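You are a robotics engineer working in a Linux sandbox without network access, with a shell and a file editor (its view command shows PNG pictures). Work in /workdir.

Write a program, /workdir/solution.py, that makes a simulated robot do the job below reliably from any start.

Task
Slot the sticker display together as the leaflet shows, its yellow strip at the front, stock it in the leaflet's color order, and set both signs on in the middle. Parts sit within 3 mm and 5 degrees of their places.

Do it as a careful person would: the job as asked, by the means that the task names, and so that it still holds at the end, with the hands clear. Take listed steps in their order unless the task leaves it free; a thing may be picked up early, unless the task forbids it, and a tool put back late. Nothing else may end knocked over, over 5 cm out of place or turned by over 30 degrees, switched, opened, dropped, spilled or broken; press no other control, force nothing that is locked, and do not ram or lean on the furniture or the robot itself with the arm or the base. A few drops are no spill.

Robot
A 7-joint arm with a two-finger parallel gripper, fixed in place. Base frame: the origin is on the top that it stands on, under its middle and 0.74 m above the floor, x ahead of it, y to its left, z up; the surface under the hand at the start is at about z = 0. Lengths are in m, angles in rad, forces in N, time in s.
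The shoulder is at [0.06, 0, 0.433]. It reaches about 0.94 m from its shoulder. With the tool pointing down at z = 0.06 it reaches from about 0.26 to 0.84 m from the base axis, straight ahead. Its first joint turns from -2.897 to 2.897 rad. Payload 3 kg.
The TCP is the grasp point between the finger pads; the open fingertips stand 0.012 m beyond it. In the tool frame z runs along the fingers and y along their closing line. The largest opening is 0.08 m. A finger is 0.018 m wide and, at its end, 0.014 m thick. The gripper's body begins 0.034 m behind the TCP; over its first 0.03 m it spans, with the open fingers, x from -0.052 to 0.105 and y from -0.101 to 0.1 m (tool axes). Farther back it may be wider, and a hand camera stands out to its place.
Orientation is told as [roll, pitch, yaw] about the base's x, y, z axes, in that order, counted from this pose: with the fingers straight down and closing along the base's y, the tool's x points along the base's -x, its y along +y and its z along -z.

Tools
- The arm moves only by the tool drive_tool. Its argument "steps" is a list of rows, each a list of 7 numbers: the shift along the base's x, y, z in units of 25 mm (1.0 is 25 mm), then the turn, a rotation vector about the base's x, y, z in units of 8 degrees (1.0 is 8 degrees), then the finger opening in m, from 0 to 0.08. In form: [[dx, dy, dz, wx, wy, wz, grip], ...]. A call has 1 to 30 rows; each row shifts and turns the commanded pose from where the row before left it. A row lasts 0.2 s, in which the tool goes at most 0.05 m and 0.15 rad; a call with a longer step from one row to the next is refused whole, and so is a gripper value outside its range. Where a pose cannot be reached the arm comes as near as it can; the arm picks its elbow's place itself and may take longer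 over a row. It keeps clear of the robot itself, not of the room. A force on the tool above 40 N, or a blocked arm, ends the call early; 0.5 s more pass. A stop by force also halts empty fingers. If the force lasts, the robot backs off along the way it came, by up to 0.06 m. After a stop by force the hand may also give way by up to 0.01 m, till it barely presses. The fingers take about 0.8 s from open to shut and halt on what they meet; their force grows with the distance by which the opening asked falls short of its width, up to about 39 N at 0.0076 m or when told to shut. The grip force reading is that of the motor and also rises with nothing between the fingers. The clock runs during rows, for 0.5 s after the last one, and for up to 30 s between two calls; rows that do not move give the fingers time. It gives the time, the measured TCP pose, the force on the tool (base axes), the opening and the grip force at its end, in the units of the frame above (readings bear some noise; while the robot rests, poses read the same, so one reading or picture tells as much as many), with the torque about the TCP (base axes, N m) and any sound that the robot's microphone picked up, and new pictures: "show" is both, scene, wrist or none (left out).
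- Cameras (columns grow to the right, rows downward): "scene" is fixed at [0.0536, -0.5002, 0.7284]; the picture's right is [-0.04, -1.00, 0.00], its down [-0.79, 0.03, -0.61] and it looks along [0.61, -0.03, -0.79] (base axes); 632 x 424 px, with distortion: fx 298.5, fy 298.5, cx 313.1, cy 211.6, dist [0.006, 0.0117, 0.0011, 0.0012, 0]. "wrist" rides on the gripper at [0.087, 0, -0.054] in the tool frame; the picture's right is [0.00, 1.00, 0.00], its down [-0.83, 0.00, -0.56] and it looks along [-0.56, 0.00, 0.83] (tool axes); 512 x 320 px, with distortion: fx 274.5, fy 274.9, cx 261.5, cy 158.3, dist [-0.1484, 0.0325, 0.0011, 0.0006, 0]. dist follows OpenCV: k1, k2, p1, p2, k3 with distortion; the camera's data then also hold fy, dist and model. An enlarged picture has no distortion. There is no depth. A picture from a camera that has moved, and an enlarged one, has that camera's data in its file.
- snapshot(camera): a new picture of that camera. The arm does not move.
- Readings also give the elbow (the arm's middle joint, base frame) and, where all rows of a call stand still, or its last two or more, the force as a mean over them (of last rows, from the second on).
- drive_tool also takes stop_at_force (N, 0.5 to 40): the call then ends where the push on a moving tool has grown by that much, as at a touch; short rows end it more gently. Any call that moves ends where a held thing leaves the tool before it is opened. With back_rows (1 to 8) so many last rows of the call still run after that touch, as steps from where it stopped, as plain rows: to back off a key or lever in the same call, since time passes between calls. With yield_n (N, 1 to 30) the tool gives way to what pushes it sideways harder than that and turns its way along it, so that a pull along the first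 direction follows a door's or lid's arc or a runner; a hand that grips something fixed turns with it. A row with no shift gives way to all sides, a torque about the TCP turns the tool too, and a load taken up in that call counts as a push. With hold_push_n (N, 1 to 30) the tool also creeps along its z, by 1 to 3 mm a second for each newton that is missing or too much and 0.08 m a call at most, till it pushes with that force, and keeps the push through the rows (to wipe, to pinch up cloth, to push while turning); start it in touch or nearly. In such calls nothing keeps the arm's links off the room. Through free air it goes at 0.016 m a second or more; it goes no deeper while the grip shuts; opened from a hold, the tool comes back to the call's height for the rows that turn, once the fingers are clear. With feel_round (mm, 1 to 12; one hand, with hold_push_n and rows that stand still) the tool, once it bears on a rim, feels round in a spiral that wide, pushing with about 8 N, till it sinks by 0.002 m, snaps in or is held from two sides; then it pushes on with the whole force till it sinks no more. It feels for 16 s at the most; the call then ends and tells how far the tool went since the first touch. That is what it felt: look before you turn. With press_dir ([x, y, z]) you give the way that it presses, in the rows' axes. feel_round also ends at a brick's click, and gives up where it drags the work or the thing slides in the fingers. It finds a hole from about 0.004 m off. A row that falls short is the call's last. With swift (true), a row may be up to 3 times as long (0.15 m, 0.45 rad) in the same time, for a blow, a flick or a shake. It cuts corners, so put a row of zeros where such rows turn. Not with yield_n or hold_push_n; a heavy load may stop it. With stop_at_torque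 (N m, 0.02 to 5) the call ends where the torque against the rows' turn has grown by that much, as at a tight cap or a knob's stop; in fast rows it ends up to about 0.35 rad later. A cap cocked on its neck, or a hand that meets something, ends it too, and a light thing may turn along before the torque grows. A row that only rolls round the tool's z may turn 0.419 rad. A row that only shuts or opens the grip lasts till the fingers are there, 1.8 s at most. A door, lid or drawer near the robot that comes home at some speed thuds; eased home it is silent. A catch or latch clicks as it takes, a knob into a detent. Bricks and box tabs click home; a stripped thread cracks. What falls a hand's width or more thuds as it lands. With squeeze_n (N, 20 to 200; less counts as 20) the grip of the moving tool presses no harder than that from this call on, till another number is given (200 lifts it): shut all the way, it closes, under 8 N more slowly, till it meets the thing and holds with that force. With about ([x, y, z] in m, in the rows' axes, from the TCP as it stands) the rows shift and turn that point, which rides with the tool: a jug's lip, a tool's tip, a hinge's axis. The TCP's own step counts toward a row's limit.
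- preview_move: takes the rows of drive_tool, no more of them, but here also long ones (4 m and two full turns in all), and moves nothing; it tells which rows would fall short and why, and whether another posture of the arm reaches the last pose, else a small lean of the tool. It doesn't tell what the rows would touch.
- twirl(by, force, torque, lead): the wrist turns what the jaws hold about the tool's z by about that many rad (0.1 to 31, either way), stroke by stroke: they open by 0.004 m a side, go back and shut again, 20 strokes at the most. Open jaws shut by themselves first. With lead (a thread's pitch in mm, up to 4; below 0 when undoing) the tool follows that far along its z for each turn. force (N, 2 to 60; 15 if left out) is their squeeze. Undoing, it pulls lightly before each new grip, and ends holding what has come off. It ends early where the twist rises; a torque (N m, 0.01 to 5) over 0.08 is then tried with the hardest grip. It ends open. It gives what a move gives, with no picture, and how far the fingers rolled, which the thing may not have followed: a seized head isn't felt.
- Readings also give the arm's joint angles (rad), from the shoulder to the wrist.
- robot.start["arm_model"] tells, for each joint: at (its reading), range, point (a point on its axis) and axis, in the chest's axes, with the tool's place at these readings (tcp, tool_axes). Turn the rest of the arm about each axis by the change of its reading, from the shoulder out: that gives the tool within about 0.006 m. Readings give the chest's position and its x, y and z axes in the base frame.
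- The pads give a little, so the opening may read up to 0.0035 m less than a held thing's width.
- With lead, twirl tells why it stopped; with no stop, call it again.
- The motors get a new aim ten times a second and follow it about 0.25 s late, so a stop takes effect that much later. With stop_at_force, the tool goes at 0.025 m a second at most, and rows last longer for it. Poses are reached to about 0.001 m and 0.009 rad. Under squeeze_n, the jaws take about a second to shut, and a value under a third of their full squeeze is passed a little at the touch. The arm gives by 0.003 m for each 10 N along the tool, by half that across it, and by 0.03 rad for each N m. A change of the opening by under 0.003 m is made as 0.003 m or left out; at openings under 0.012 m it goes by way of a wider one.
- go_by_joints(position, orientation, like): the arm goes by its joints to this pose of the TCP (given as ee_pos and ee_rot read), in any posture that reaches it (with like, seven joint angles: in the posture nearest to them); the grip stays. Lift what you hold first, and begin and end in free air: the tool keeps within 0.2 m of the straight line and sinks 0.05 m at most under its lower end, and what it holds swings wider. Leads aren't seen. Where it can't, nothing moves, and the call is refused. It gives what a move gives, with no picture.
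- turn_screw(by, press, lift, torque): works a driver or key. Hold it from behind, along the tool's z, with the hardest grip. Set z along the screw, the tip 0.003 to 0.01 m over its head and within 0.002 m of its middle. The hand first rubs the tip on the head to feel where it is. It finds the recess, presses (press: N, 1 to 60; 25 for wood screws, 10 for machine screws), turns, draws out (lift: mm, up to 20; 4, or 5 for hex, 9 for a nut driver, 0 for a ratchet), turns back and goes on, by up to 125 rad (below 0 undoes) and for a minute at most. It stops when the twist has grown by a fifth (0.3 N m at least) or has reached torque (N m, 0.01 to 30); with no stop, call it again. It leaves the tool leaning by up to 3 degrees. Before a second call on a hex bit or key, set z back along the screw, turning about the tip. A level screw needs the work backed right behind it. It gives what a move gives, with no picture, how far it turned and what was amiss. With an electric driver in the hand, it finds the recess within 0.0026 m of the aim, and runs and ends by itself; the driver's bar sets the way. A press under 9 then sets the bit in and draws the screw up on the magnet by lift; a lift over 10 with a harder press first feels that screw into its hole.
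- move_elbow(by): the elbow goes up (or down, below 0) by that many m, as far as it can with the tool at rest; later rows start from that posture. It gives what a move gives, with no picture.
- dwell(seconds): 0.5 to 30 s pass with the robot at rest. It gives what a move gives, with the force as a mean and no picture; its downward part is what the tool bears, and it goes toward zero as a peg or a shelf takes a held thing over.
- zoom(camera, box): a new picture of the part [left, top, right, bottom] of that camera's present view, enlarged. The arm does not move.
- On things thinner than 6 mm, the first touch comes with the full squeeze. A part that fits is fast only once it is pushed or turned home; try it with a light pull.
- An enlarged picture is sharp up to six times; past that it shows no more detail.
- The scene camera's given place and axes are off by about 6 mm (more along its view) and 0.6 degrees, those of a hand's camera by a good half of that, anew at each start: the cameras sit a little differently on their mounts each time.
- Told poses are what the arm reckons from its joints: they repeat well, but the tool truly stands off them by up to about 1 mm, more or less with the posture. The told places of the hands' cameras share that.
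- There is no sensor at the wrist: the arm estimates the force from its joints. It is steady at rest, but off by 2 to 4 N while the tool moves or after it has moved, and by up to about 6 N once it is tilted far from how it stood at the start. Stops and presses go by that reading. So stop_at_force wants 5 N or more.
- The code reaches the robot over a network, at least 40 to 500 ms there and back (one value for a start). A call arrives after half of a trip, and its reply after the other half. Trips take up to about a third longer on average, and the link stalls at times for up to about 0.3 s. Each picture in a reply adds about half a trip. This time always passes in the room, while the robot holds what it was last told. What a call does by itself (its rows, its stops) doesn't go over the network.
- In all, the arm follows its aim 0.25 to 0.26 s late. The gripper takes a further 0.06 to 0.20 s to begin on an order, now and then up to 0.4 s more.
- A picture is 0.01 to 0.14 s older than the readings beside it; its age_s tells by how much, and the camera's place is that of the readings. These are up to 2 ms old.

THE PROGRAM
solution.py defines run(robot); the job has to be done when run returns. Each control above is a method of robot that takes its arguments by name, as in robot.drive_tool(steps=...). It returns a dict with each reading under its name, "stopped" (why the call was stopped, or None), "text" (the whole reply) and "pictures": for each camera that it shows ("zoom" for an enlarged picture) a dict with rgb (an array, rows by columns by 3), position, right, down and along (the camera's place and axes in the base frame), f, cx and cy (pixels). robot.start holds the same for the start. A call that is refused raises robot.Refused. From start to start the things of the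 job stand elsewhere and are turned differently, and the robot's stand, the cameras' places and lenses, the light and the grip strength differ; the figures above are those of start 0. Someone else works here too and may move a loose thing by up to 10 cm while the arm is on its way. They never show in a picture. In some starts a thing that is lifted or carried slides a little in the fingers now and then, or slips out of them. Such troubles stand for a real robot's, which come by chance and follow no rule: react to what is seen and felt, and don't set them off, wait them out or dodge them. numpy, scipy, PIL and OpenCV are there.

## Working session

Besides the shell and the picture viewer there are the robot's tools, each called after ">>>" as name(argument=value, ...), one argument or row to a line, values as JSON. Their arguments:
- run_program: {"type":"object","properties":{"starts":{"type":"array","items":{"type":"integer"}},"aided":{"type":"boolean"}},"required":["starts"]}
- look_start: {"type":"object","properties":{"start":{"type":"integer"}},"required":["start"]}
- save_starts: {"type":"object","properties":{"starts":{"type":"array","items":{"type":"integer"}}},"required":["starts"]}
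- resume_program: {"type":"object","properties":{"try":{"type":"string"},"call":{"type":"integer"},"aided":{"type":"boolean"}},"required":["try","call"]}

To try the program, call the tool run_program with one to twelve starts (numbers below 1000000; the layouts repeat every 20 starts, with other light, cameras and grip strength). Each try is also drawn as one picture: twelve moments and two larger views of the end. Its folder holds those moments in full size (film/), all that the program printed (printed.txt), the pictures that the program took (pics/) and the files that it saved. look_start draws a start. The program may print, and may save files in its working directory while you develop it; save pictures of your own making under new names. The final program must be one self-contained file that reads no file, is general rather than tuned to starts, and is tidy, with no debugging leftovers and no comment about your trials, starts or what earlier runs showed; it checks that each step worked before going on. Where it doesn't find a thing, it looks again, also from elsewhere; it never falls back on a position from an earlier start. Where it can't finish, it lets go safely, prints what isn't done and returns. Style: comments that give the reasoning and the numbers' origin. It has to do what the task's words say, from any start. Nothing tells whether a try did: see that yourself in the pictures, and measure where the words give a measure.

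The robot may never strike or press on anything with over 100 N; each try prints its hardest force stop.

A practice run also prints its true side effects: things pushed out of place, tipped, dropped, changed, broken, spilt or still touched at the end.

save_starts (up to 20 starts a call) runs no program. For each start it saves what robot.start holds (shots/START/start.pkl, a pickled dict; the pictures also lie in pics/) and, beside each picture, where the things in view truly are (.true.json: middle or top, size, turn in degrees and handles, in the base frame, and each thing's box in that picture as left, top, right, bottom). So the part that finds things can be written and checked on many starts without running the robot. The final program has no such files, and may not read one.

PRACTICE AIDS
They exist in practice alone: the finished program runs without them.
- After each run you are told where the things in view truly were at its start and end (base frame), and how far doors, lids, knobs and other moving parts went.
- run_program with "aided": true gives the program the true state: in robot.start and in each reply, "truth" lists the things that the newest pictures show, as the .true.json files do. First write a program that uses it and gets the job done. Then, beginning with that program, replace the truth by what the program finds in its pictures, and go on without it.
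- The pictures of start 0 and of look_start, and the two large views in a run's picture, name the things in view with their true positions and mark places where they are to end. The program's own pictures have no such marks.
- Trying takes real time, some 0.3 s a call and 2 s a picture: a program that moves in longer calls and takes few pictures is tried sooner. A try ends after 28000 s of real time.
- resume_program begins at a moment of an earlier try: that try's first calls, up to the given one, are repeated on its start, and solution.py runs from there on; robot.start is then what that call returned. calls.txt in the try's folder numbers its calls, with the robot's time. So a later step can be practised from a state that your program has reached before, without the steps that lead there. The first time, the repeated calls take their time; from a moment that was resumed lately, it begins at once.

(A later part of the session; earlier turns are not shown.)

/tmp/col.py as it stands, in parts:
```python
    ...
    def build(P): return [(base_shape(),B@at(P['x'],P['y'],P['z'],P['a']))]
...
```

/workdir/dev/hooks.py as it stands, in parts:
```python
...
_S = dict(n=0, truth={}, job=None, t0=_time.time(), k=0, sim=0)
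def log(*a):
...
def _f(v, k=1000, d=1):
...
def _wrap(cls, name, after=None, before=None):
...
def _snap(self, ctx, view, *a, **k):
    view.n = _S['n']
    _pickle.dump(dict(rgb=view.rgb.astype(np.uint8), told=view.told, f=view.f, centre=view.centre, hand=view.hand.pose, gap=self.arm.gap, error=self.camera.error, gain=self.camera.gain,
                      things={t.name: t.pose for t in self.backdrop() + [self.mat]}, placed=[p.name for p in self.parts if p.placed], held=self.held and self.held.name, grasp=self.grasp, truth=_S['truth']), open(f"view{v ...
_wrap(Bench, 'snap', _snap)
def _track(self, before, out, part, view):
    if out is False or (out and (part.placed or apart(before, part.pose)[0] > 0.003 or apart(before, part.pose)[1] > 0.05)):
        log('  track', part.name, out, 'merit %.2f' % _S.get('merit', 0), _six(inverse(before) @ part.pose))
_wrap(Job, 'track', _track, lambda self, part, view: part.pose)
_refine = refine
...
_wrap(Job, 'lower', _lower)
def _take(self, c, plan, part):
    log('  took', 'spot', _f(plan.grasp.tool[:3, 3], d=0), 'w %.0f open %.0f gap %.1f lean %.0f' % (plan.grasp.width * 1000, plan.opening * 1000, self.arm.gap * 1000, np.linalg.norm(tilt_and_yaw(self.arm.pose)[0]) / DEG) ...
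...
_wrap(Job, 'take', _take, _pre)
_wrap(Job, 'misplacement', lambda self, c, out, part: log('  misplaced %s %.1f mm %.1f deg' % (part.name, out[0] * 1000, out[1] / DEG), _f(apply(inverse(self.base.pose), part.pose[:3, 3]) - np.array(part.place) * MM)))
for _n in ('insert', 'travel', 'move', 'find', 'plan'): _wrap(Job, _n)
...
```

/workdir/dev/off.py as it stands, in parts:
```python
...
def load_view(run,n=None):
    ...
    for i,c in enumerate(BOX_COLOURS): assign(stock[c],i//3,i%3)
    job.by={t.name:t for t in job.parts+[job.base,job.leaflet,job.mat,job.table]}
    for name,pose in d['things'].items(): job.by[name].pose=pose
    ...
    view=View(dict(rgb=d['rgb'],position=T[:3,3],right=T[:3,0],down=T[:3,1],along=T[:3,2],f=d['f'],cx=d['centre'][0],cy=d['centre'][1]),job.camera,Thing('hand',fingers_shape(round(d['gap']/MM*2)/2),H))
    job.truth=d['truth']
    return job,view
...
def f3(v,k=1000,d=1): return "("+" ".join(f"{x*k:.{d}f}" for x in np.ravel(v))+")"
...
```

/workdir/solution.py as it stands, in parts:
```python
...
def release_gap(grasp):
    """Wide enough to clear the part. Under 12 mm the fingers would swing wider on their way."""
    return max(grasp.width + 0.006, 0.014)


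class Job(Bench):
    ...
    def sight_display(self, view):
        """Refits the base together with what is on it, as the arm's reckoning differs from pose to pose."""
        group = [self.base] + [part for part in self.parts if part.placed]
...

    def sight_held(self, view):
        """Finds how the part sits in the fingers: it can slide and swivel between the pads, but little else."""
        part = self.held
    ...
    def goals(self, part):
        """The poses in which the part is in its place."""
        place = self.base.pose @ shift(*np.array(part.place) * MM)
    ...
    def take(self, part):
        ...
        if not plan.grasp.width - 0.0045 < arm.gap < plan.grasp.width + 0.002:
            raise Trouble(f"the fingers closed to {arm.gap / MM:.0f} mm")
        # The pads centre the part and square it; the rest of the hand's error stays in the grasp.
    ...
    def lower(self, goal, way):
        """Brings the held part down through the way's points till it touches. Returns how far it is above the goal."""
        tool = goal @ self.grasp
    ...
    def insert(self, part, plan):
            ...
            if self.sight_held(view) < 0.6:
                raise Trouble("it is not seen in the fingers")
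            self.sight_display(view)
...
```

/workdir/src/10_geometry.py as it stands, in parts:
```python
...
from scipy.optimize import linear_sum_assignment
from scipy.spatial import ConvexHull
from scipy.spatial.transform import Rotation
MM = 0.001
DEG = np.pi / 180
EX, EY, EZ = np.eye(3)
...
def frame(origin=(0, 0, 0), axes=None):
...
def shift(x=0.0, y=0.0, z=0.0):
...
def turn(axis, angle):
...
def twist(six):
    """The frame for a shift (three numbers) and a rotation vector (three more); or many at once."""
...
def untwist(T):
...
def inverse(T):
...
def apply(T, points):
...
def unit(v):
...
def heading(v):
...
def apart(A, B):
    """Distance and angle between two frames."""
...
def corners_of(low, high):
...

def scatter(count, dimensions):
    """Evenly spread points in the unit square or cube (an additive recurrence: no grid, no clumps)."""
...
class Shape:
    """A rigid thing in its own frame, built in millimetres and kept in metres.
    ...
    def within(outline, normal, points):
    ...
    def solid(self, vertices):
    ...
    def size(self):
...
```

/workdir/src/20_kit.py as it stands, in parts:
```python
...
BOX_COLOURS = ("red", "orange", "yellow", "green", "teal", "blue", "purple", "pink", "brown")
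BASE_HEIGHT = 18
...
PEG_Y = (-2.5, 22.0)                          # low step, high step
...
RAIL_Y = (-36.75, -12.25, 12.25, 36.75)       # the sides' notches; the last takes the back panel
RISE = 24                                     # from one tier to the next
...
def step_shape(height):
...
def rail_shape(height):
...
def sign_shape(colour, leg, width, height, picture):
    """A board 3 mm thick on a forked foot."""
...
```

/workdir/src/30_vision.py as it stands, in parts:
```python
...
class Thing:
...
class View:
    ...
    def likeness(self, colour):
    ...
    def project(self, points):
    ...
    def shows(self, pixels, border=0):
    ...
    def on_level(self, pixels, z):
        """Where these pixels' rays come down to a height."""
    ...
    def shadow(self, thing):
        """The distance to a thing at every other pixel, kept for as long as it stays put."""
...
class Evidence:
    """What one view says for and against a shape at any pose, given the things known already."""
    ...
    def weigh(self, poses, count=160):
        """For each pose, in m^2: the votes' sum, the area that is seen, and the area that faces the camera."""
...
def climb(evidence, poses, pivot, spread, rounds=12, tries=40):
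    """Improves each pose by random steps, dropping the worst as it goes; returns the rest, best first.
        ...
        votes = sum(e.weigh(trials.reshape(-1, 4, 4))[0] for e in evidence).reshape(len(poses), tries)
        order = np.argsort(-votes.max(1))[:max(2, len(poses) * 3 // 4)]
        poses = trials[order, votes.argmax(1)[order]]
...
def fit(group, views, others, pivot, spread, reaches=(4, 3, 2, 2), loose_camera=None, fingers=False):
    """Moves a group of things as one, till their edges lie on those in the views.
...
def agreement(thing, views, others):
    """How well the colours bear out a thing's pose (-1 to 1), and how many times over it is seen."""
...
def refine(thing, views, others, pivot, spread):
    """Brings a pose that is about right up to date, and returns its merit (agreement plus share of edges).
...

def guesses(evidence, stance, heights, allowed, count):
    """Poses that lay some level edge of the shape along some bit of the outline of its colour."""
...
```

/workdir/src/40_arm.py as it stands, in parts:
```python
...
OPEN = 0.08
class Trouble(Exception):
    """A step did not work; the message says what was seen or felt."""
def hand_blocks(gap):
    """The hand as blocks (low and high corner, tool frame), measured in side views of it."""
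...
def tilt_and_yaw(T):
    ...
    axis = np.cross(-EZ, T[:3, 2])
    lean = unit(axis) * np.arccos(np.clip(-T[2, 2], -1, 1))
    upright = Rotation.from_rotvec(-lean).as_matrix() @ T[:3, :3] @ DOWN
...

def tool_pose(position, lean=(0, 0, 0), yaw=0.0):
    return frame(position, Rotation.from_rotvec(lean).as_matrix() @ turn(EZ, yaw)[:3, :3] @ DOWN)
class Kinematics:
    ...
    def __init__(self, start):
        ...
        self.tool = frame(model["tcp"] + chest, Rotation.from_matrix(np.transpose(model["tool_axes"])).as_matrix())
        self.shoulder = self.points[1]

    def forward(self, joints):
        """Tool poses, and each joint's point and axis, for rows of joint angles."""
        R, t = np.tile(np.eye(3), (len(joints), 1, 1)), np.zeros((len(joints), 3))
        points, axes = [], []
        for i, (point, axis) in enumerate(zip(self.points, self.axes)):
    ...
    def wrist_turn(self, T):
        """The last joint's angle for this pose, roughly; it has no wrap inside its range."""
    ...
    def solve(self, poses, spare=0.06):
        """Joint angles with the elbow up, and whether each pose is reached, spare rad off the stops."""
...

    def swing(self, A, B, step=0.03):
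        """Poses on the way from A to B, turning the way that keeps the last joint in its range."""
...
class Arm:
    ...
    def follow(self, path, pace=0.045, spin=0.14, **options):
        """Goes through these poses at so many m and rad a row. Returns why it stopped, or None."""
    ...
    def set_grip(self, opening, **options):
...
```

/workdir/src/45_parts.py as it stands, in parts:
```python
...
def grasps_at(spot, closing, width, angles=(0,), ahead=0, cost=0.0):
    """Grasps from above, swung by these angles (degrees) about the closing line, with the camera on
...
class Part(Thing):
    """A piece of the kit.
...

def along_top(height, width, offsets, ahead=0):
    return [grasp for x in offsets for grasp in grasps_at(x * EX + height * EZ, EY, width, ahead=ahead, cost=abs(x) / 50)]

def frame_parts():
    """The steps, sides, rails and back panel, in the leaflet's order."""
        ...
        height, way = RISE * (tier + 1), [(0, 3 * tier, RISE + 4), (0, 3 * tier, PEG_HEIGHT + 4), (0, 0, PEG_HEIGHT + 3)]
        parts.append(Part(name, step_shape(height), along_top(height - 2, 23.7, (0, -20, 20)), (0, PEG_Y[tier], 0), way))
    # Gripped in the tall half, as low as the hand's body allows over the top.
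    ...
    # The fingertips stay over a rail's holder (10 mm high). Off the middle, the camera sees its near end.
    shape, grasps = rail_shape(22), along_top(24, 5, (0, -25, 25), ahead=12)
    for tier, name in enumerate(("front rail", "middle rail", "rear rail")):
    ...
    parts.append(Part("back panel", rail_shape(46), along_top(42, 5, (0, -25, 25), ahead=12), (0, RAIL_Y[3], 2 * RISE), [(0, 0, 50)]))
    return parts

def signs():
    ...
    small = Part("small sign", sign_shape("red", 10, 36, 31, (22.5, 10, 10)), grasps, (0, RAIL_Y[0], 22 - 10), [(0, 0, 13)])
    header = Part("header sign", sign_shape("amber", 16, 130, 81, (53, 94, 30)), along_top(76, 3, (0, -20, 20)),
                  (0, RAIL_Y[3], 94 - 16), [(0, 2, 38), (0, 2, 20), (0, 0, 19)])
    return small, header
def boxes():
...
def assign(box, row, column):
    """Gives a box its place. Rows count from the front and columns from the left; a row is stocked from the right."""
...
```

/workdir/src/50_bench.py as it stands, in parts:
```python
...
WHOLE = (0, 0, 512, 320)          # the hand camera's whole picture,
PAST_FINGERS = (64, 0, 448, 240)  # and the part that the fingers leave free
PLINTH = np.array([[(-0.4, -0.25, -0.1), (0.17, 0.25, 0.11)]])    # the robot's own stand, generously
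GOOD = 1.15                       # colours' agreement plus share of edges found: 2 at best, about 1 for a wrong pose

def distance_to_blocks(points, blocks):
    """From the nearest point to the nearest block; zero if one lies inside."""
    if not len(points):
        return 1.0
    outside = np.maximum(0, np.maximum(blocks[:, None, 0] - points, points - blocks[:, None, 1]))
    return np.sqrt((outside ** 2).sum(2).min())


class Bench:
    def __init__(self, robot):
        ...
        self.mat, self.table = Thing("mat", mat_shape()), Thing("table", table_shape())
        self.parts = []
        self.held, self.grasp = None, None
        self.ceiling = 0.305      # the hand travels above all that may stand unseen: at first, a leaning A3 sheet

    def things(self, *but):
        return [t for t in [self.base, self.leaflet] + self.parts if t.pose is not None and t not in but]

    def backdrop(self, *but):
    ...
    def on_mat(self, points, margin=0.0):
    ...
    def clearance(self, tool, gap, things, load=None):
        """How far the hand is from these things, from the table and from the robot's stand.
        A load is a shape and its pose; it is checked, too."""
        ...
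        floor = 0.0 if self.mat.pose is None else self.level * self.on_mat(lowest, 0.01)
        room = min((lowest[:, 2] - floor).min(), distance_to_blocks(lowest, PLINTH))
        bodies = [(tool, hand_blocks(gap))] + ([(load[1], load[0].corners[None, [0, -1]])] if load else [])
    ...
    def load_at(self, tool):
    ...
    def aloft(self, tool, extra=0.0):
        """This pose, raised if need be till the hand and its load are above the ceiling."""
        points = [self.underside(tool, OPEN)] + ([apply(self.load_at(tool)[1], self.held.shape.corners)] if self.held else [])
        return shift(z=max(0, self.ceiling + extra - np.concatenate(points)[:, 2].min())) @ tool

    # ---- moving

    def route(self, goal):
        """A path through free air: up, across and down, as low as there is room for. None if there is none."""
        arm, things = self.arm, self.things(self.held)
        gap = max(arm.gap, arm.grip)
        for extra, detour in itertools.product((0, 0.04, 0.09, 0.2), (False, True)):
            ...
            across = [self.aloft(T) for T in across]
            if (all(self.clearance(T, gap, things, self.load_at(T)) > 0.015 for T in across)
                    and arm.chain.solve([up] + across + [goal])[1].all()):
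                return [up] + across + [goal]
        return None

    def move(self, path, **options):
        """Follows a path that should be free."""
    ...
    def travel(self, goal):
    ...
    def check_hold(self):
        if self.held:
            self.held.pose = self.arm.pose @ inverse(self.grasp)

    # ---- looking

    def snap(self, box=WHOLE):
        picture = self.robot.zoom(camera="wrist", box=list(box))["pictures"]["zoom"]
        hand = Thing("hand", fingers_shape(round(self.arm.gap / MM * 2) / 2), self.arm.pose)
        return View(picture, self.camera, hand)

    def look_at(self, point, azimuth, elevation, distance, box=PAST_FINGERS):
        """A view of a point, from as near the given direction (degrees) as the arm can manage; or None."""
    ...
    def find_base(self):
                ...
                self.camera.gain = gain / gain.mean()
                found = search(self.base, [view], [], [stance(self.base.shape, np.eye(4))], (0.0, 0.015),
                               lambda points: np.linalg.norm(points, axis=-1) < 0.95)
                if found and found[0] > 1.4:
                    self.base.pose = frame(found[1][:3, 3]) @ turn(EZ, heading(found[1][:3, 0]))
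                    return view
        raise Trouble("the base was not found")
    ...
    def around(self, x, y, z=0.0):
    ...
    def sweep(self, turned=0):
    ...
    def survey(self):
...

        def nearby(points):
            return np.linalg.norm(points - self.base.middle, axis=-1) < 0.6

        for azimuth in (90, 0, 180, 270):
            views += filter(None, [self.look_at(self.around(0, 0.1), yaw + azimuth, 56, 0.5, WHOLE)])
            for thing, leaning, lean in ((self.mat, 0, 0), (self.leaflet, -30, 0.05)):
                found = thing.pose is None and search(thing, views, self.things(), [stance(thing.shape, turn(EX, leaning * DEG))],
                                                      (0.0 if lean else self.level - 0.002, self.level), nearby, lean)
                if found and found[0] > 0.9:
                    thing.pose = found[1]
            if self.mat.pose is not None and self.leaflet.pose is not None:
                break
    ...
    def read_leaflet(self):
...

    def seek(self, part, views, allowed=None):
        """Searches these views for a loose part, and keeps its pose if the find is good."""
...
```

View /workdir/v/a.png

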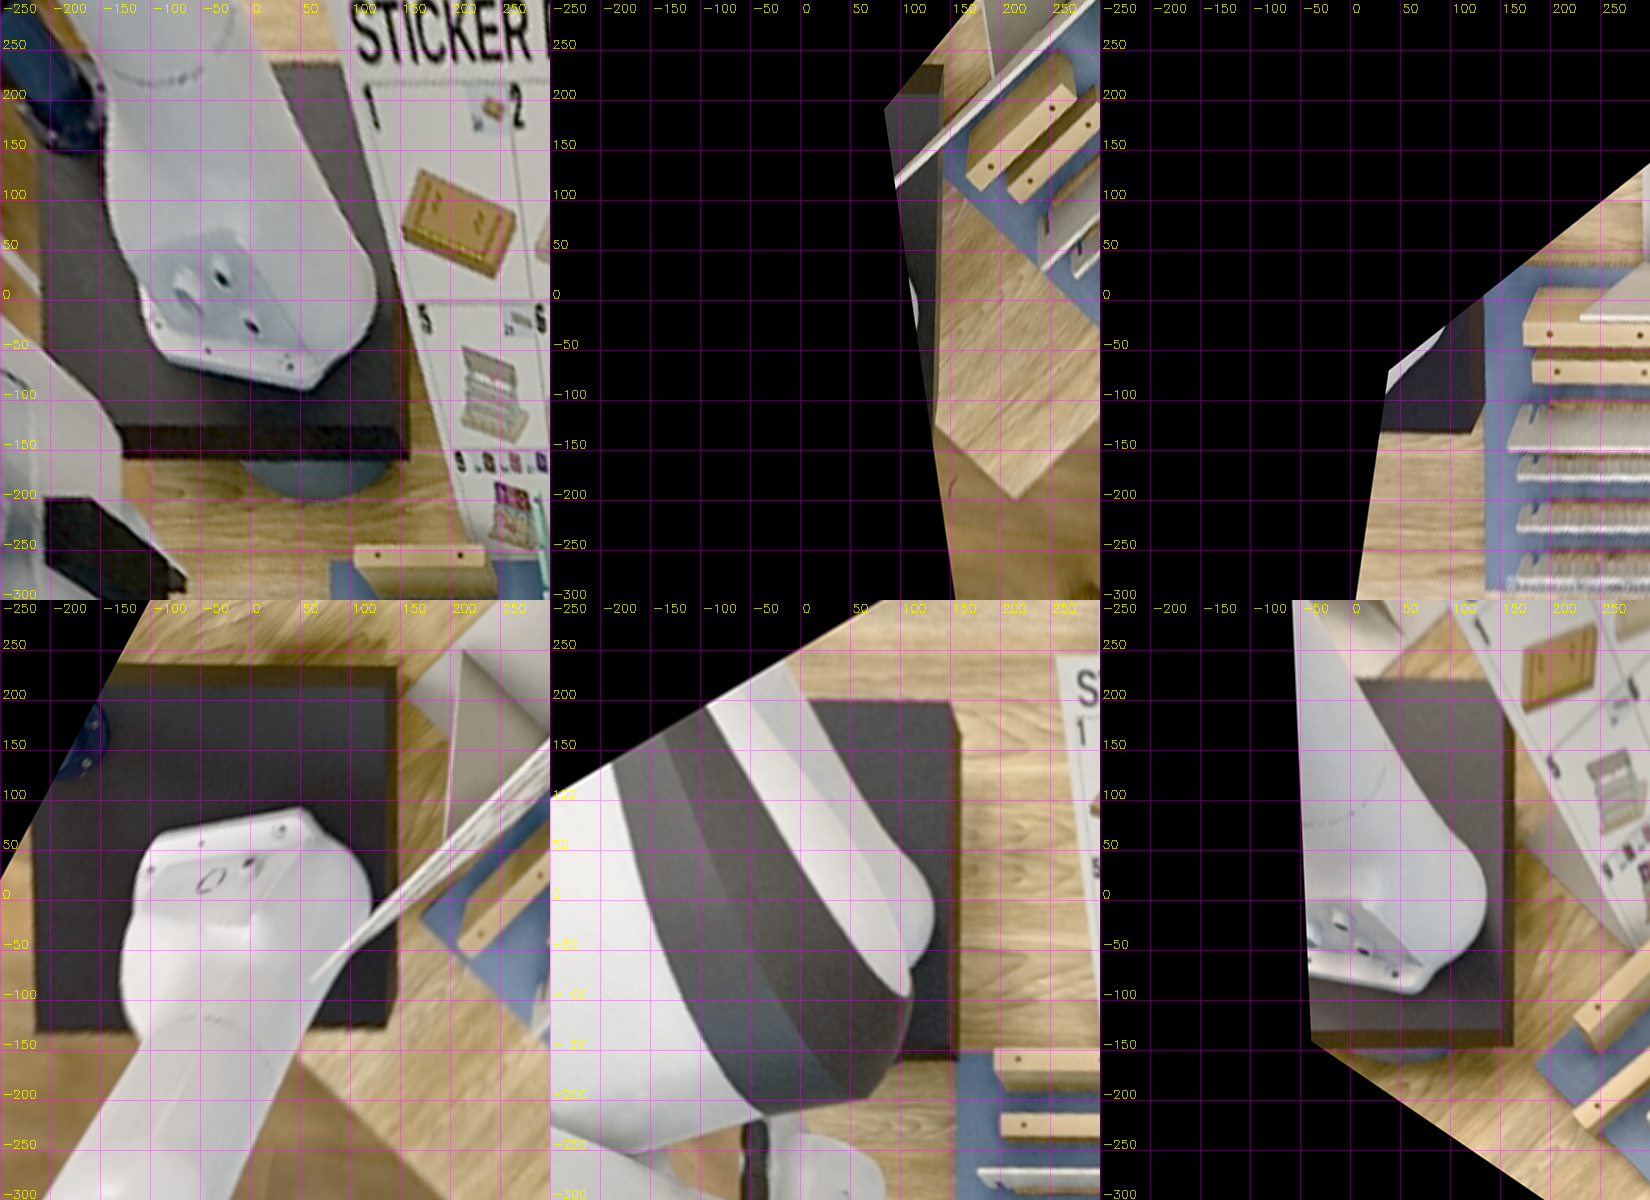

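```bash
cd /workdir
python - <<'E'
p='src/30_vision.py'; s=open(p).read()
i=s.index('def guesses(')
s=s[:i]+'''def guesses(evidence, stance, floor, slack, count):
    """Poses that lay some level edge of the shape along some bit of the outline of its colour."""
    rng, shape = np.random.default_rng(0), evidence[0].shape
    places, ways = apply(stance, shape.edges[:, 0]), shape.edges[:, 1] @ stance[:3, :3].T
    level = np.nonzero((abs(ways[:, 2]) < 0.01) & ~shape.edges[:, 4].any(1))[0]
    outlines = []
    for e in evidence:
        patch = cv2.morphologyEx((e.votes[0] > 0.1).astype(np.uint8), cv2.MORPH_OPEN, np.ones((2, 2), np.uint8))
        lines = [c[:, 0] for c in cv2.findContours(patch, cv2.RETR_LIST, cv2.CHAIN_APPROX_NONE)[0] if len(c) > 24]
        chords = np.concatenate([np.c_[c, np.roll(c, 14, 0)] for c in lines] + [np.zeros((0, 4))]).reshape(-1, 2, 2)
        chords = chords[e.view.shows(chords, 2).all(1) & np.isfinite(floor(e.view.on_level(chords[:, 0], 0.03)))]
        outlines += [(e.view, chords)] if len(chords) else []
    poses = [np.zeros((0, 4, 4))]
    for view, chords in outlines:
        n = count // len(outlines)
        edge, chord = rng.choice(level, n), rng.choice(chords, n)
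        underside = floor(view.on_level(chord[:, 0], 0.01 + places[edge, 2])) + rng.uniform(-slack, slack, n)
        a, b = (view.on_level(chord[:, k], np.nan_to_num(underside) + places[edge, 2]) for k in (0, 1))
        yaw = heading((b - a).T) - heading(ways[edge].T) + np.pi * rng.integers(2, size=n)
        turned = twist(np.outer(yaw, [0, 0, 0, 0, 0, 1]))
        turned[:, :3, 3] = (a + b) / 2 - np.einsum("nij,nj->ni", turned[:, :3, :3], places[edge])
        poses.append(turned[abs(turned[:, 2, 3] - floor(turned[:, :3, 3])) <= slack] @ stance)
    return np.concatenate(poses)


def search(thing, views, others, stances, floor, slack=0.003, lean=0.0):
    """Looks for a thing that rests in one of these stances. floor(points) gives the height of its underside
    there, give or take the slack, and nan where it can't be. Returns (merit, pose) of the best find."""
    shape, finds = thing.shape, [(0.0, None)]
    evidence = [Evidence(view, shape, others) for view in views]
    for stance in stances:
        poses = guesses(evidence, stance, floor, slack, 3000)
        votes = sum(e.weigh(poses, 64)[0] for e in evidence) if len(poses) else np.zeros(0)
        order = np.argsort(-votes)
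        poses = poses[order[votes[order] > 0.5 * votes.max(initial=0)]]
        x, y, _ = np.ptp(apply(stance, shape.corners), axis=0)
        spread = np.r_[0.003 + 0.05 * x, 0.003 + 0.05 * y, 0.001, lean, 0, 0.008 / max(x, y)]
        # Colour alone may favour a look-alike, so the three best places each get to show their edges.
        for _ in range(3):
            if not len(poses) or max(merit for merit, _ in finds) > 1.5:
                break
            offsets = apply(stance @ inverse(poses[0]), poses[:, :3, :3] @ shape.middle + poses[:, :3, 3])
            here = (abs(offsets[:, :2]) < 0.015 + 0.25 * np.array([x, y])).all(1)
            watching = [e for e in evidence if e.weigh(poses[:1], 32)[1].any()]
            if watching:
                pose = climb(watching, poses[here][:10], inverse(stance), spread)[0]
                trial, showing = Thing(thing.name, shape, pose), [e.view for e in watching]
                share, _ = fit([trial], showing, others, pose @ inverse(stance), [0.003, 0.003, slack, lean + 0.004, 0.004, 0.05])
                sums = np.array([e.weigh(trial.pose[None], 400)[:, 0] for e in watching])
                lowest = apply(trial.pose, shape.corners)[:, 2].min()
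                if (sums[:, 1] / sums[:, 2]).sum() > 0.4 and abs(lowest - floor(trial.middle)) < 2.3 * slack:
                    finds.append((sums[:, 0].sum() / sums[:, 1].sum() + share, trial.pose))
            poses = poses[~here]
    return max(finds, key=lambda find: find[0])
'''
s=s.replace("""        order = np.argsort(-votes.max(1))[:max(2, len(poses) * 3 // 4)]""","""        order = np.argsort(-votes.max(1))[:max(1, len(poses) * 4 // 5)]""")
open(p,'w').write(s)

p='src/20_kit.py'; s=open(p).read()
s=s.rstrip('\n')+'''


def pedestal_shape():
    """The robot's own slab and column, in the base frame."""
    shape = Shape("black", 25.0).solid(corners_of((-215, -135, 0), (150, 225, 103)))
    return shape.solid(corners_of((-110, -90, 103), (130, 90, 300)))
'''
open(p,'w').write(s)

p='src/40_arm.py'; s=open(p).read()
s=s.replace('''        self.shoulder = self.points[1]
''','''        self.shoulder = self.points[1]
        wrist = apply(inverse(self.tool), self.points[5])
        self.wrist_back, self.wrist_aside = -wrist[2], np.linalg.norm(wrist[:2])
        folded = self.at + (np.arange(7) == 3) * (self.high[3] - 0.1 - self.at[3])
        self.nearest = np.linalg.norm(self.forward(folded[None])[1][0, 5] - self.shoulder)
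''')
s=s.replace('''    def swing(self''','''    def eased(self, T):
        """Near its own base the arm can't fold enough for an upright hand: this leans it outward as far as needed."""
        out = unit((T[:3, 3] - self.shoulder) * [1, 1, 0])
        for lean in np.arange(0, 45, 1.5) * DEG:
            axes = turn(np.cross(EZ, out), lean)[:3, :3] @ T[:3, :3]
            wrist = T[:3, 3] - self.wrist_back * axes[:, 2] - self.wrist_aside * unit(out - (out @ axes[:, 2]) * axes[:, 2])
            if np.linalg.norm(wrist - self.shoulder) > self.nearest:
                break
        return frame(T[:3, 3], axes)

    def swing(self''')
s=s.replace('''def tool_pose(''','''def lean_of(T):
    return np.arccos(np.clip(-T[2, 2], -1, 1))


def tool_pose(''')
s=s.replace("    lean = unit(axis) * np.arccos(np.clip(-T[2, 2], -1, 1))","    lean = unit(axis) * lean_of(T)")
open(p,'w').write(s)

p='src/45_parts.py'; s=open(p).read()
i=s.index('def along_top'); j=s.index('def frame_parts')
s=s[:i]+'''def along_top(shape, height, width, offsets, angles=(0,), ahead=0):
    """Grasps across a part's top edge, the fingertips as deep as with the upright TCP at this height."""
    grasps = []
    for x, angle in itertools.product(offsets, angles):
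        dip = 12 * np.cos(angle * DEG) + 9 * abs(np.sin(angle * DEG)) - 12
        grasps += grasps_at(x * EX + (height + dip) * EZ, EY, width, [angle], ahead, abs(x) / 50)
    return [grasp for grasp in grasps
            if distance_to_blocks(apply(inverse(grasp.tool), shape.skin), hand_blocks(grasp.width)[6:]) > 0.003]


'''+s[j:]
s=s.replace('''        parts.append(Part(name, step_shape(height), along_top(height - 2, 23.7, (0, -20, 20)), (0, PEG_Y[tier], 0), way))''',
'''        shape = step_shape(height)
        grasps = along_top(shape, height - 3, 23.7, (0, -15, 15, -30, 30, -45, 45), range(-40, 41, 10))
        parts.append(Part(name, shape, grasps, (0, PEG_Y[tier], 0), way))''')
i=s.index("    shape, grasps = rail_shape(22)"); j=s.index('    return parts')
s=s[:i]+'''    for tier, name in enumerate(("front rail", "middle rail", "rear rail", "back panel")):
        height, grip = (46, 42) if tier == 3 else (22, 24)
        shape = rail_shape(height)
        grasps = along_top(shape, grip, 5, (0, -20, 20, -40, 40), range(-30, 31, 10), ahead=12)
        parts.append(Part(name, shape, grasps, (0, RAIL_Y[tier], min(tier, 2) * RISE), [(0, 0, height + 4)]))
'''+s[j:]
s=s.replace('''    header = Part("header sign", sign_shape("amber", 16, 130, 81, (53, 94, 30)), along_top(76, 3, (0, -20, 20)),
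''','''    shape = sign_shape("amber", 16, 130, 81, (53, 94, 30))
    header = Part("header sign", shape, along_top(shape, 76, 3, (0, -20, 20), range(-30, 31, 10)),
''')
open(p,'w').write(s)

p='src/50_bench.py'; s=open(p).read()
i=s.index('PLINTH ='); j=s.index('class Bench')
s=s[:i]+'''# A find's merit is its colours' agreement plus the share of its edges found, so 2 at best.
SURE, LIKELY = 1.3, 0.9
CELL = 0.005                      # of the map of bare mat


'''+s[j:]
s=s.replace("        self.parts = []\n","""        self.pedestal = Thing("pedestal", pedestal_shape(), np.eye(4))
        self.parts = []
        half = self.mat.shape.size[:2] / 2
        self.cells = np.stack(np.meshgrid(*(np.arange(-h + CELL / 2, h, CELL) for h in half), [0.0]), -1).reshape(-1, 3)
        self.bare = np.zeros(len(self.cells))     # votes; the holders and stands are known by this map alone
""")
s=s.replace("[self.base, self.leaflet] + self.parts if","[self.pedestal, self.base, self.leaflet] + self.parts if")
s=s.replace("room = min((lowest[:, 2] - floor).min(), distance_to_blocks(lowest, PLINTH))","room = (lowest[:, 2] - floor).min()")
s=s.replace("How far the hand is from these things, from the table and from the robot's stand.","How far the hand is from these things and from the table.")
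s=s.replace("""        \"\"\"This pose, raised if need be till the hand and its load are above the ceiling.\"\"\"
        points = [self.underside(tool, OPEN)] + ([apply(self.load_at(tool)[1], self.held.shape.corners)] if self.held else [])
        return shift(z=max(0, self.ceiling + extra - np.concatenate(points)[:, 2].min())) @ tool
""","""        \"\"\"This pose, raised if need be till the hand and its load are above the ceiling.\"\"\"
        for _ in range(2):
            points = [self.underside(tool, OPEN)] + ([apply(self.load_at(tool)[1], self.held.shape.corners)] if self.held else [])
            tool = self.arm.chain.eased(shift(z=max(0, self.ceiling + extra - np.concatenate(points)[:, 2].min())) @ tool)
        return tool

    def column(self, tool, height):
        \"\"\"Poses on the way straight up from this one.\"\"\"
        return [self.arm.chain.eased(shift(z=z) @ tool) for z in np.linspace(0, height, 2 + int(height / 0.02))[1:]]
""")
s=s.replace("""            if (all(self.clearance(T, gap, things, self.load_at(T)) > 0.015 for T in across)
                    and arm.chain.solve([up] + across + [goal])[1].all()):
                return [up] + across + [goal]
""","""            if (all(self.clearance(T, gap, things, self.load_at(T)) > 0.015 for T in across if apart(T, goal)[0] > 0.03)
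                    and arm.chain.solve([up] + across + [goal], 0.03)[1].all()):
                rise, fall = (self.column(end, top[2, 3] - end[2, 3]) for end, top in ((arm.pose, up), (goal, over)))
                return rise + across + fall[::-1] + [goal]
""")
s=s.replace("""                found = search(self.base, [view], [], [stance(self.base.shape, np.eye(4))], (0.0, 0.015),
                               lambda points: np.linalg.norm(points, axis=-1) < 0.95)
                if found and found[0] > 1.4:
                    self.base.pose = frame(found[1][:3, 3]) @ turn(EZ, heading(found[1][:3, 0]))
""","""                merit, pose = search(self.base, [view], [], [stance(self.base.shape, np.eye(4))],
                                     within(np.zeros(3), 0.95, lambda points: 0.008), 0.008)
                if merit > SURE:
                    self.base.pose = frame(pose[:3, 3]) @ turn(EZ, heading(pose[:3, 0]))
""")
i=s.index("\n        def nearby(points):"); j=s.index("            if self.mat.pose is not None and self.leaflet")
s=s[:i]+'''        for azimuth in (90, 0, 180, 270):
            views += filter(None, [self.look_at(self.around(0, 0.1), yaw + azimuth, 56, 0.5, WHOLE)])
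            for thing, leaning, lean, slack in ((self.mat, 0, 0, 0.003), (self.leaflet, -30, 0.05, 0.007)):
                if thing.pose is None:
                    merit, pose = search(thing, views, self.things(), [stance(thing.shape, turn(EX, leaning * DEG))],
                                         within(self.base.middle, 0.6, lambda points: self.level - slack / 2), slack, lean)
                    thing.pose = pose if merit > LIKELY else None
'''+s[j:]
i=s.index("    def seek(")
s=s[:i]+'''    def floor(self, points):
        """The height of a loose part's underside here: on the table, the mat or the base (a stand adds 4 mm)."""
        on_base = (abs(apply(inverse(self.base.pose), points)[..., :2]) < self.base.shape.size[:2] / 2).all(-1)
        height = 0.001 + self.level * self.on_mat(points) + BASE_HEIGHT * MM * on_base
        return np.where(self.on_mat(points, 0.2), height, np.nan)

    def seek(self, part, views, least=LIKELY, stances=None):
        """Searches these views for a loose part, and keeps its pose if the find has that much merit."""
        floor = self.floor if part.last_seen is None else within(part.last_seen, 0.25, self.floor)
        merit, pose = search(part, views, self.backdrop(part), stances or part.stances, floor)
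        if merit > least:
            part.pose, part.last_seen = pose, None
        return merit > least

    def map_bare_mat(self, view):
        points = apply(self.mat.pose, self.cells)
        pixels = view.project(points)
        shown = view.shows(pixels, 2)
        x, y = pixels[shown].astype(int).T
        hidden = np.any([np.isfinite(view.shadow(thing)[y // 2, x // 2]) for thing in self.things() + [view.hand]], axis=0)
        self.bare[shown] += (2 * view.likeness("mat")[y, x] - 1) * ~hidden

    def find_parts(self, views):
        """Sure finds come first, and the larger of two look-alikes before the smaller, lest one take the other's place."""
        parts = sorted(self.parts, key=lambda part: -len(part.shape.specks) * part.shape.speck_area)
        for turned in (0, 60):
            views = views if not turned else self.sweep(turned)
            for sure, part in itertools.product((True, False), parts):
                if part.pose is None:
                    self.seek(part, views, *((SURE, part.stances[:1]) if sure else ()))
            for view in views:
                self.map_bare_mat(view)
            if all(part.pose is not None for part in parts):
                break


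'''
s=s.replace('''class Bench:''','''def within(centre, radius, floor):
    """That floor, cut down to a disc."""
    return lambda points: np.where(np.linalg.norm((points - centre)[..., :2], axis=-1) < radius, floor(points), np.nan)


class Bench:''')
s=s.replace('''        if self.held:
            self.held.pose = self.arm.pose @ inverse(self.grasp)
''','''        if self.held:
            self.held.pose = self.arm.pose @ inverse(self.grasp)
            if self.arm.gap < 0.5 * self.held_gap:
                self.lose(self.held)
                raise Trouble("it slipped out of the fingers")

    def lose(self, part):
        part.last_seen, part.pose, part.placed = part.middle * [1, 1, 0] + 0.03 * EZ, None, False
        if part is self.held:
            self.held = None
''')
s=s.replace("        self.held, self.grasp = None, None\n","        self.held, self.grasp, self.held_gap = None, None, 0.0     # the grasp is the tool's pose in the held part's frame\n")
open(p,'w').write(s)

p='src/10_geometry.py'; s=open(p).read()
s=s.replace('''def scatter(''','''def distance_to_blocks(points, blocks):
    """From the nearest point to the nearest block (low and high corner); zero if one lies inside."""
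    outside = np.maximum(0, np.maximum(blocks[:, None, 0] - points, points - blocks[:, None, 1]))
    return np.sqrt((outside ** 2).sum(2).min())


def scatter(''')
open(p,'w').write(s)
E
cat > src/60_job.py <<'E'
# ----------------------------------------------------------------------------
# The job
# ----------------------------------------------------------------------------

SQUEEZE = 20        # N, the least that the gripper offers: the boxes are thin card
TOUCH = 6           # N; the force reading wanders by up to 4 while the arm moves
MOST_LEAN = 50 * DEG
LEAST_ROOM = 0.0015

Plan = collections.namedtuple("Plan", "price grasp opening goal")


def least_gap(grasp):
    """Wide enough to clear the part. Under 12 mm the fingers would swing wider on their way."""
    return max(grasp.width + 0.007, 0.014)


class Job(Bench):

    # ---- keeping track

    def track(self, part, view, exactly=True):
        """Checks a resting part against a view. Returns whether it is there, or None if the view can't tell."""
        others, before = self.backdrop(part), part.pose
        if not view.shows(view.project(apply(part.pose, part.shape.corners))).any():
            return None
        match, seen = agreement(part, [view], others)
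        if seen < 0.4:
            return None
        if match > 0.45 and not exactly:
            return True
        pivot = inverse(part.pose) @ frame(part.middle)
        if refine(part, [view], others, pivot, [0.003, 0.003, 0.001, 0.008, 0.008, 0.05]) > 1.1:
            return True
        part.pose = before
        return None if match > 0.25 else False

    def notice(self, view):
        """Checks the loose parts against a view: someone may have moved one, from sight or into it."""
        for part in self.parts:
            if part.pose is None or part.placed or part is self.held:
                continue
            there = self.track(part, view, np.linalg.norm((part.middle - self.arm.pose[:3, 3])[:2]) < 0.13)
            if there is False:
                self.lose(part)
        for part in self.parts:
            if part.pose is None:
                self.seek(part, [view], SURE)
        self.map_bare_mat(view)

    def find(self, part):
        """Looks round where the part was last seen, then all over the mat."""
        views = []
        for azimuth in (0, 120, 240) if part.last_seen is not None else ():
            views += filter(None, [self.look_at(part.last_seen, heading(part.last_seen) / DEG + azimuth, 75, 0.38)])
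            if self.seek(part, views, SURE if azimuth < 240 else LIKELY):
                return
        part.last_seen = None
        for turned in (0, 60):
            if self.seek(part, self.sweep(turned)):
                return
        raise Trouble(f"the {part.name} was not found")

    def sight_display(self, view):
        """Refits the base together with what is on it, as the arm's reckoning differs from pose to pose."""
        group = [self.base] + [part for part in self.parts if part.placed]
        spread = [0.0015, 0.0015, 0.0007, 0.001, 0.001, 0.005]
        return fit(group, [view], self.backdrop(*group), self.base.pose, spread, (5, 3, 2, 2))[0]

    def sight_held(self, view):
        """Finds how the part sits in the fingers: it can slide and swivel between the pads, but little else."""
        part = self.held
        merit = refine(part, [view], self.backdrop(part), self.grasp, [0.002, 0.0004, 0.002, 0.008, 0.03, 0.008])
        self.grasp = inverse(part.pose) @ self.arm.pose
        return merit

    def places(self, part):
        """The poses in which the part is in its place."""
        place = self.base.pose @ shift(*np.array(part.place) * MM)
        if part.carrier:    # a rail has some play in its notches
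            place = place @ shift(y=apply(inverse(place), apply(part.carrier.pose, part.carrier.shape.size[2] * EZ))[1])
        return [place @ turn(EZ, angle * DEG) for angle in part.turns]

    def misplacement(self, part):
        middle = frame(part.shape.middle)
        return min((apart(place @ middle, part.pose @ middle) for place in self.places(part)), key=lambda miss: miss[1])

    # ---- choosing a grasp

    def room(self, tool, gap, things):
        """The hand's clearance at this pose and on its way straight down to it."""
        room = self.clearance(tool, gap, things)
        for above in self.column(tool, 0.1) if room >= LEAST_ROOM else ():
            room = min(room, self.clearance(above, gap, things))
        return room

    def reaches(self, tools):
        """The first 15 mm up must go without a change of lean: the part is still in its holder."""
        chain = self.arm.chain
        poses = [T for tool in tools for T in (tool, shift(z=0.015) @ tool, chain.eased(shift(z=0.12) @ tool))]
        return chain.solve(poses)[1].reshape(-1, 3).all(1) if tools else []

    def best_plan(self, part, pose, goals, things, suits=lambda goal: True):
        """The cheapest grasp that serves both with the part at this pose and at one of the goals; or None.
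        Leaning, tight room and a long turn of the wrist all cost."""
        chain = self.arm.chain
        grasps = [grasp for grasp in part.grasps if lean_of(pose @ grasp.tool) < MOST_LEAN]
        grasps = list(itertools.compress(grasps, self.reaches([pose @ grasp.tool for grasp in grasps])))

        def price_of(tool, turned_from):
            wrist = chain.wrist_turn(tool)
            return lean_of(tool) + 0.05 * abs(wrist - chain.wrist_turn(turned_from)) + 0.02 * (wrist - chain.middle[6]) ** 2

        @functools.cache
        def pick_room(i):
            return self.room(pose @ grasps[i].tool, least_gap(grasps[i]), things)

        suited = functools.cache(lambda j: suits(goals[j]))
        pairs = [(grasp.cost + price + price_of(goal @ grasp.tool, pose @ grasp.tool), i, j)
                 for i, grasp in enumerate(grasps) for price in [price_of(pose @ grasp.tool, self.arm.pose)]
                 for j, goal in enumerate(goals) if lean_of(goal @ grasp.tool) < MOST_LEAN]
        best = None
        for price, i, j in sorted(pairs):
            if best and price >= best.price:
                break
            grasp, tool = grasps[i], goals[j] @ grasps[i].tool
            if pick_room(i) < LEAST_ROOM:
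                continue
            put_room = self.room(tool, least_gap(grasp), things)
            price += max(0, 1 - pick_room(i) / 0.008) + max(0, 0.5 - put_room / 0.008)
            if put_room >= LEAST_ROOM and (not best or price < best.price) and self.reaches([tool])[0] and suited(j):
                # Room to spare goes into a wider opening.
                best = Plan(price, grasp, min(OPEN, least_gap(grasp) + np.clip(pick_room(i) - 0.003, 0, 0.012)), goals[j])
        return best

    def free_spots(self, part, avoid):
        """Bare places on the mat within easy reach, the roomiest first."""
        radius = np.linalg.norm(part.shape.size) / 2
        cells, skins = apply(self.mat.pose, self.cells), [apply(t.pose, t.shape.skin) for t in self.things(part)]
        covered, skin = cKDTree(cells[self.bare <= 0, :2]), cKDTree(np.concatenate(skins)[:, :2])
        spots = cells[self.on_mat(cells, -radius) & (covered.query(cells[:, :2])[0] > 0.8 * radius)]
        spots = spots[np.linalg.norm(spots - avoid.middle, axis=1) > 0.16] if avoid else spots
        room = skin.query(spots[:, :2])[0] - radius
        merit = np.minimum(room, 0.06) - 0.3 * np.maximum(0, abs(np.linalg.norm(spots, axis=1) - 0.56) - 0.12)
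        chosen = []
        for spot in spots[np.argsort(-merit)][np.sort(-merit) < 0.1][room[np.argsort(-merit)] > 0.004]:
            if len(chosen) < 4 and all(np.linalg.norm(spot - other) > 0.04 for other in chosen):
                chosen.append(spot * [1, 1, 0] + self.level * EZ)
        return chosen

    def parking_plan(self, part, things, avoid=None):
        """A way to set the part down on the mat, upright if that can be done, or else as near to it."""
        spots = self.free_spots(part, avoid)

        def leads_on(goal):
            return avoid is not None or goal[2, 2] < 0.9 or self.best_plan(part, goal, self.places(part), things) is not None

        for stances in (part.stances[:1], part.stances[1:-1]):
            goals = [frame(spot) @ turn(EZ, yaw * DEG) @ resting
                     for spot in spots for yaw in range(0, 360, 45) for resting in stances]
            plan = self.best_plan(part, part.pose, goals, things, leads_on)
            if plan:
                return plan
        return None

    def plan(self, part, avoid=None):
        """Returns what to move next and how, so as to get the part to its place (or only away from what it is
        to avoid), and whether that is its last move. It may need a new grip, or a neighbour moved first."""
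        everything = self.things(part)
        fixed = [thing for thing in everything if thing not in self.parts or thing.placed or thing is avoid]
        for things in (everything, fixed):
            direct = None if avoid else self.best_plan(part, part.pose, self.places(part), things)
            plan = direct or self.parking_plan(part, things, avoid)
            if plan and things is everything:
                return part, plan, direct is not None
            if plan:
                rooms = {thing: min(self.room(pose @ plan.grasp.tool, least_gap(plan.grasp), [thing]) for pose in (part.pose, plan.goal))
                         for thing in everything if thing not in fixed}
                for neighbour in sorted(rooms, key=rooms.get):
                    way_out = rooms[neighbour] < LEAST_ROOM and self.parking_plan(neighbour, self.things(neighbour), part)
                    if way_out:
                        return neighbour, way_out, False
        raise Trouble(f"there is no way to grip the {part.name}")

    # ---- taking and putting

    def approach(self, wanted):
        """Looks from above the grasp till the plan stands. Returns it."""
        for attempt in range(7):
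            for part in self.parts:
                # What has gone from sight may now stand in the hand's way.
                if part.pose is None and (part is wanted or part.last_seen is not None):
                    self.find(part)
            part, plan, last = self.plan(wanted)
            over = self.aloft(part.pose @ plan.grasp.tool)
            distance, angle = apart(self.arm.pose, over)
            self.arm.grip = plan.opening
            if attempt and distance < 0.03 and angle < 0.3:
                return part, plan, last
            self.travel(over)
            self.notice(self.snap())
        raise Trouble(f"the {wanted.name} does not keep still")

    def take(self, part, plan):
        arm, tool = self.arm, part.pose @ plan.grasp.tool
        self.move(self.column(shift(z=0.02) @ tool, arm.pose[2, 3] - tool[2, 3] - 0.02)[::-1] + [shift(z=0.02) @ tool], pace=0.03)
        self.move([tool], pace=0.005, stop_at_force=2 * TOUCH)
        arm.set_grip(0.0, squeeze_n=SQUEEZE)
        if not max(plan.grasp.width - 0.0045, 0.0006) < arm.gap < plan.grasp.width + 0.002:
            raise Trouble(f"the fingers closed to {arm.gap / MM:.0f} mm")
        # The pads centre the part and square it; the rest of the hand's error stays in the grasp.
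        self.grasp = plan.grasp.tool @ twist(untwist(inverse(tool) @ arm.pose) * [1, 0, 1, 0, 1, 0])
        self.held, self.held_gap = part, arm.gap
        self.move(self.column(arm.pose, 0.02), pace=0.008)

    def hover(self, pose):
        """Holds the part at this pose, and looks at it and at what is below."""
        arm, over = self.arm, pose @ self.grasp
        if np.linalg.norm((arm.pose - over)[:2, 3]) < 0.01 and apart(arm.pose, over)[1] < 0.2:
            self.move([shift(z=max(0, over[2, 3] - arm.pose[2, 3])) @ arm.pose, over], pace=0.01)
        else:
            self.travel(over)
        view = self.snap()
        if self.sight_held(view) < 0.6:
            raise Trouble("it is not seen in the fingers")
        return view

    def lower(self, goal, way):
        """Brings the held part down through the way's points till it touches. Returns how far it is above the goal."""
        tool = goal @ self.grasp
        self.arm.follow([shift(*point) @ tool for point in way] + [shift(z=-0.003) @ tool], pace=0.005, stop_at_force=TOUCH)
        self.check_hold()
        return self.arm.pose[2, 3] - tool[2, 3]

    def insert(self, part, goal):
        axes = self.base.pose[:3, :3]
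        way, across = np.array(part.way) * MM @ axes.T, axes @ part.across
        for _ in range(4):
            self.sight_display(self.hover(shift(*way[0] + 0.006 * EZ) @ goal))
            goal = min(self.places(part), key=lambda pose: apart(pose, goal)[1])
            height = self.lower(goal, way)
            for offset in (0.6, -0.6, 1.2, -1.2):
                if height < 0.002:
                    break
                here, aside = self.arm.pose[:3, 3] - (goal @ self.grasp)[:3, 3], offset * MM * across
                height = self.lower(shift(*aside) @ goal, [here - aside + 0.003 * EZ, (height + 0.003) * EZ])
            if height < 0.002:
                return
        raise Trouble(f"the {part.name} does not go in")

    def set_down(self, goal):
        self.notice(self.hover(shift(z=0.08) @ goal))
        self.lower(goal, [0.02 * EZ])

    def let_go(self):
        self.held = None
        self.arm.set_grip(max(self.held_gap + 0.008, 0.014))
        self.move(self.column(self.arm.pose, 0.06), pace=0.015)

    def advance(self, wanted):
        """One carry toward getting this part into its place."""
        part, plan, last = self.approach(wanted)
        part.placed = False
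        self.take(part, plan)
        if last:
            self.insert(part, plan.goal)
        else:
            self.set_down(plan.goal)
        self.let_go()
        if last:
            view = self.snap()
            self.sight_display(view)
            if self.track(part, view) is False:
                self.lose(part)
            else:
                distance, angle = self.misplacement(part)
                part.placed = distance < 0.0024 and angle < 4 * DEG

    def work(self):
        views = self.survey()
        stock, (small, header), structure = boxes(), signs(), frame_parts()
        small.carrier, header.carrier = structure[4], structure[7]
        self.parts = structure + [small, header] + list(stock.values())
        self.find_parts(views)
        order = self.read_leaflet()
        rows = [assign(stock[order[row, column]], row, column) for row in range(3) for column in (2, 1, 0)]
        for part in structure + [small] + rows + [header]:
            for _ in range(5):
                if not part.placed:
                    self.advance(part)


def run(robot):
    try:
        Job(robot).work()
    except Trouble as trouble:
        print(trouble)
E
sed -i 's/from scipy.spatial import ConvexHull/from scipy.spatial import ConvexHull, cKDTree/' src/10_geometry.py
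python - <<'E'
p='/workdir/dev/hooks.py'; s=open(p).read()
i=s.index('def _take('); j=s.index("_wrap(Job, 'misplacement'")
s=s[:i]+'''def _take(self, c, out, part, plan):
    log('  took', part.name, _f(plan.grasp.tool[:3, 3], d=0), 'w %.0f open %.0f gap %.1f lean %.0f price %.2f' % (plan.grasp.width * 1000, plan.opening * 1000, self.arm.gap * 1000, lean_of(self.arm.pose) / DEG, plan.price), 'r %.2f' % np.linalg.norm(self.arm.pose[:2, 3]))
def _pre(self, part):
    _S['started'] = 1; log(part.name.upper(), 'real %.0f cpu %.0f' % (_time.time() - _S['t0'], _time.process_time()))
_wrap(Job, 'take', _take)
_wrap(Job, 'advance', None, _pre)
_wrap(Job, 'set_down', lambda self, c, out, goal: log('  parked at', _f(apply(inverse(self.base.pose), goal[:3, 3]), d=0), 'up', goal[2, :3].round(1)))
_wrap(Bench, 'lose', None, lambda self, part: log('  LOST', part.name))
'''+s[j:]
s=s.replace("lambda self, part, view: part.pose)","lambda self, part, view, *a: part.pose)").replace("def _track(self, before, out, part, view):","def _track(self, before, out, part, view, *a):")
s=s.replace("(part.placed or apart","(not a or apart")
s=s.replace("held=self.held and self.held.name,","held=self.held and self.held.name, bare=self.bare.astype(np.float16),")
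open(p,'w').write(s)
p='/workdir/dev/off.py'; s=open(p).read()
s=s.replace("job.mat,job.table]}","job.mat,job.table,job.pedestal]}").replace("    job.truth=d['truth']","    job.truth=d['truth']; job.bare=d.get('bare',job.bare).astype(float)")
open(p,'w').write(s)
E
./build.sh
cat > /tmp/t.py <<'E'
exec(open('/workdir/dev/off.py').read().split("if __name__")[0])
t=time.time(); job,_=load_view('014_start0',23); print('init',time.time()-t)
views=[]
for n in (3,7,9,11,13,15,17,19,21,23):
    v=load_view('014_start0',n)[1]; v.camera=job.camera; views.append(v)
job2,_=load_view('014_start0')
job.camera.error=job2.camera.error; job.base.pose=job2.base.pose
_s=search
def search(*a,**k):
    t=time.time(); m,p=_s(*a,**k); print(a[0].name,len(a[3]),round(m,2),p is not None and f3(apply(inverse(job.base.pose),apply(p,a[0].shape.middle)),d=0),round(time.time()-t,1)); return m,p
job.find_parts(views)
print(job.arm.chain.nearest, (job.bare>0).mean())
order=job.parts[:9]+[job.by[BOX_COLOURS[3*r+c]+' box'] for r in range(3) for c in (2,1,0)]+[job.parts[9]]
for w in order:
    for k in range(4):
        t=time.time()
        part,plan,last=job.plan(w)
        print(w.name,'|',part.name,last,f3(plan.grasp.tool[:3,3],d=0),'w',plan.grasp.width,'lean %.0f %.0f'%(lean_of(part.pose@plan.grasp.tool)/DEG,lean_of(plan.goal@plan.grasp.tool)/DEG),'price %.2f open %.0f t %.1f'%(plan.price,plan.opening*1000,time.time()-t))
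        part.pose=plan.goal; part.placed=last
        if last: break
E
python /tmp/t.py
```

```text
1658 solution.py
init 0.7399275302886963
high step 1 1.43 (-250 165 6) 1.0
header sign 1 1.37 (240 141 25) 0.4
back panel 1 1.53 (-250 45 5) 0.4
left side 1 1.33 (-45 137 33) 0.9
right side 1 1.27 (-110 137 33) 0.9
low step 1 1.72 (-242 117 -6) 0.3
front rail 1 1.41 (-250 -65 -7) 0.8
middle rail 1 1.41 (-251 -120 -7) 0.8
rear rail 1 1.35 (-250 -10 -6) 0.4
red box 1 1.37 (229 -0 13) 0.4
orange box 1 1.35 (66 -104 14) 0.4
yellow box 1 1.64 (333 -124 14) 0.3
green box 1 1.48 (-84 -124 14) 0.4
teal box 1 1.52 (374 -65 13) 0.3
blue box 1 1.59 (203 -107 14) 0.3
purple box 1 1.51 (192 -159 14) 0.3
pink box 1 1.49 (302 178 14) 0.3
brown box 1 1.36 (349 101 13) 0.3
small sign 1 1.09 (124 124 -3) 0.4
right side 4 1.27 (-110 137 33) 3.1
small sign 4 1.09 (124 124 -3) 1.6
0.24515376441202116 0.7825292397660819Traceback (most recent call last):
  File "/tmp/t.py", line 17, in <module>
    part,plan,last=job.plan(w)
                   ~~~~~~~~^^^
  File "<string>", line 1465, in plan
Trouble: there is no way to grip the low step
```

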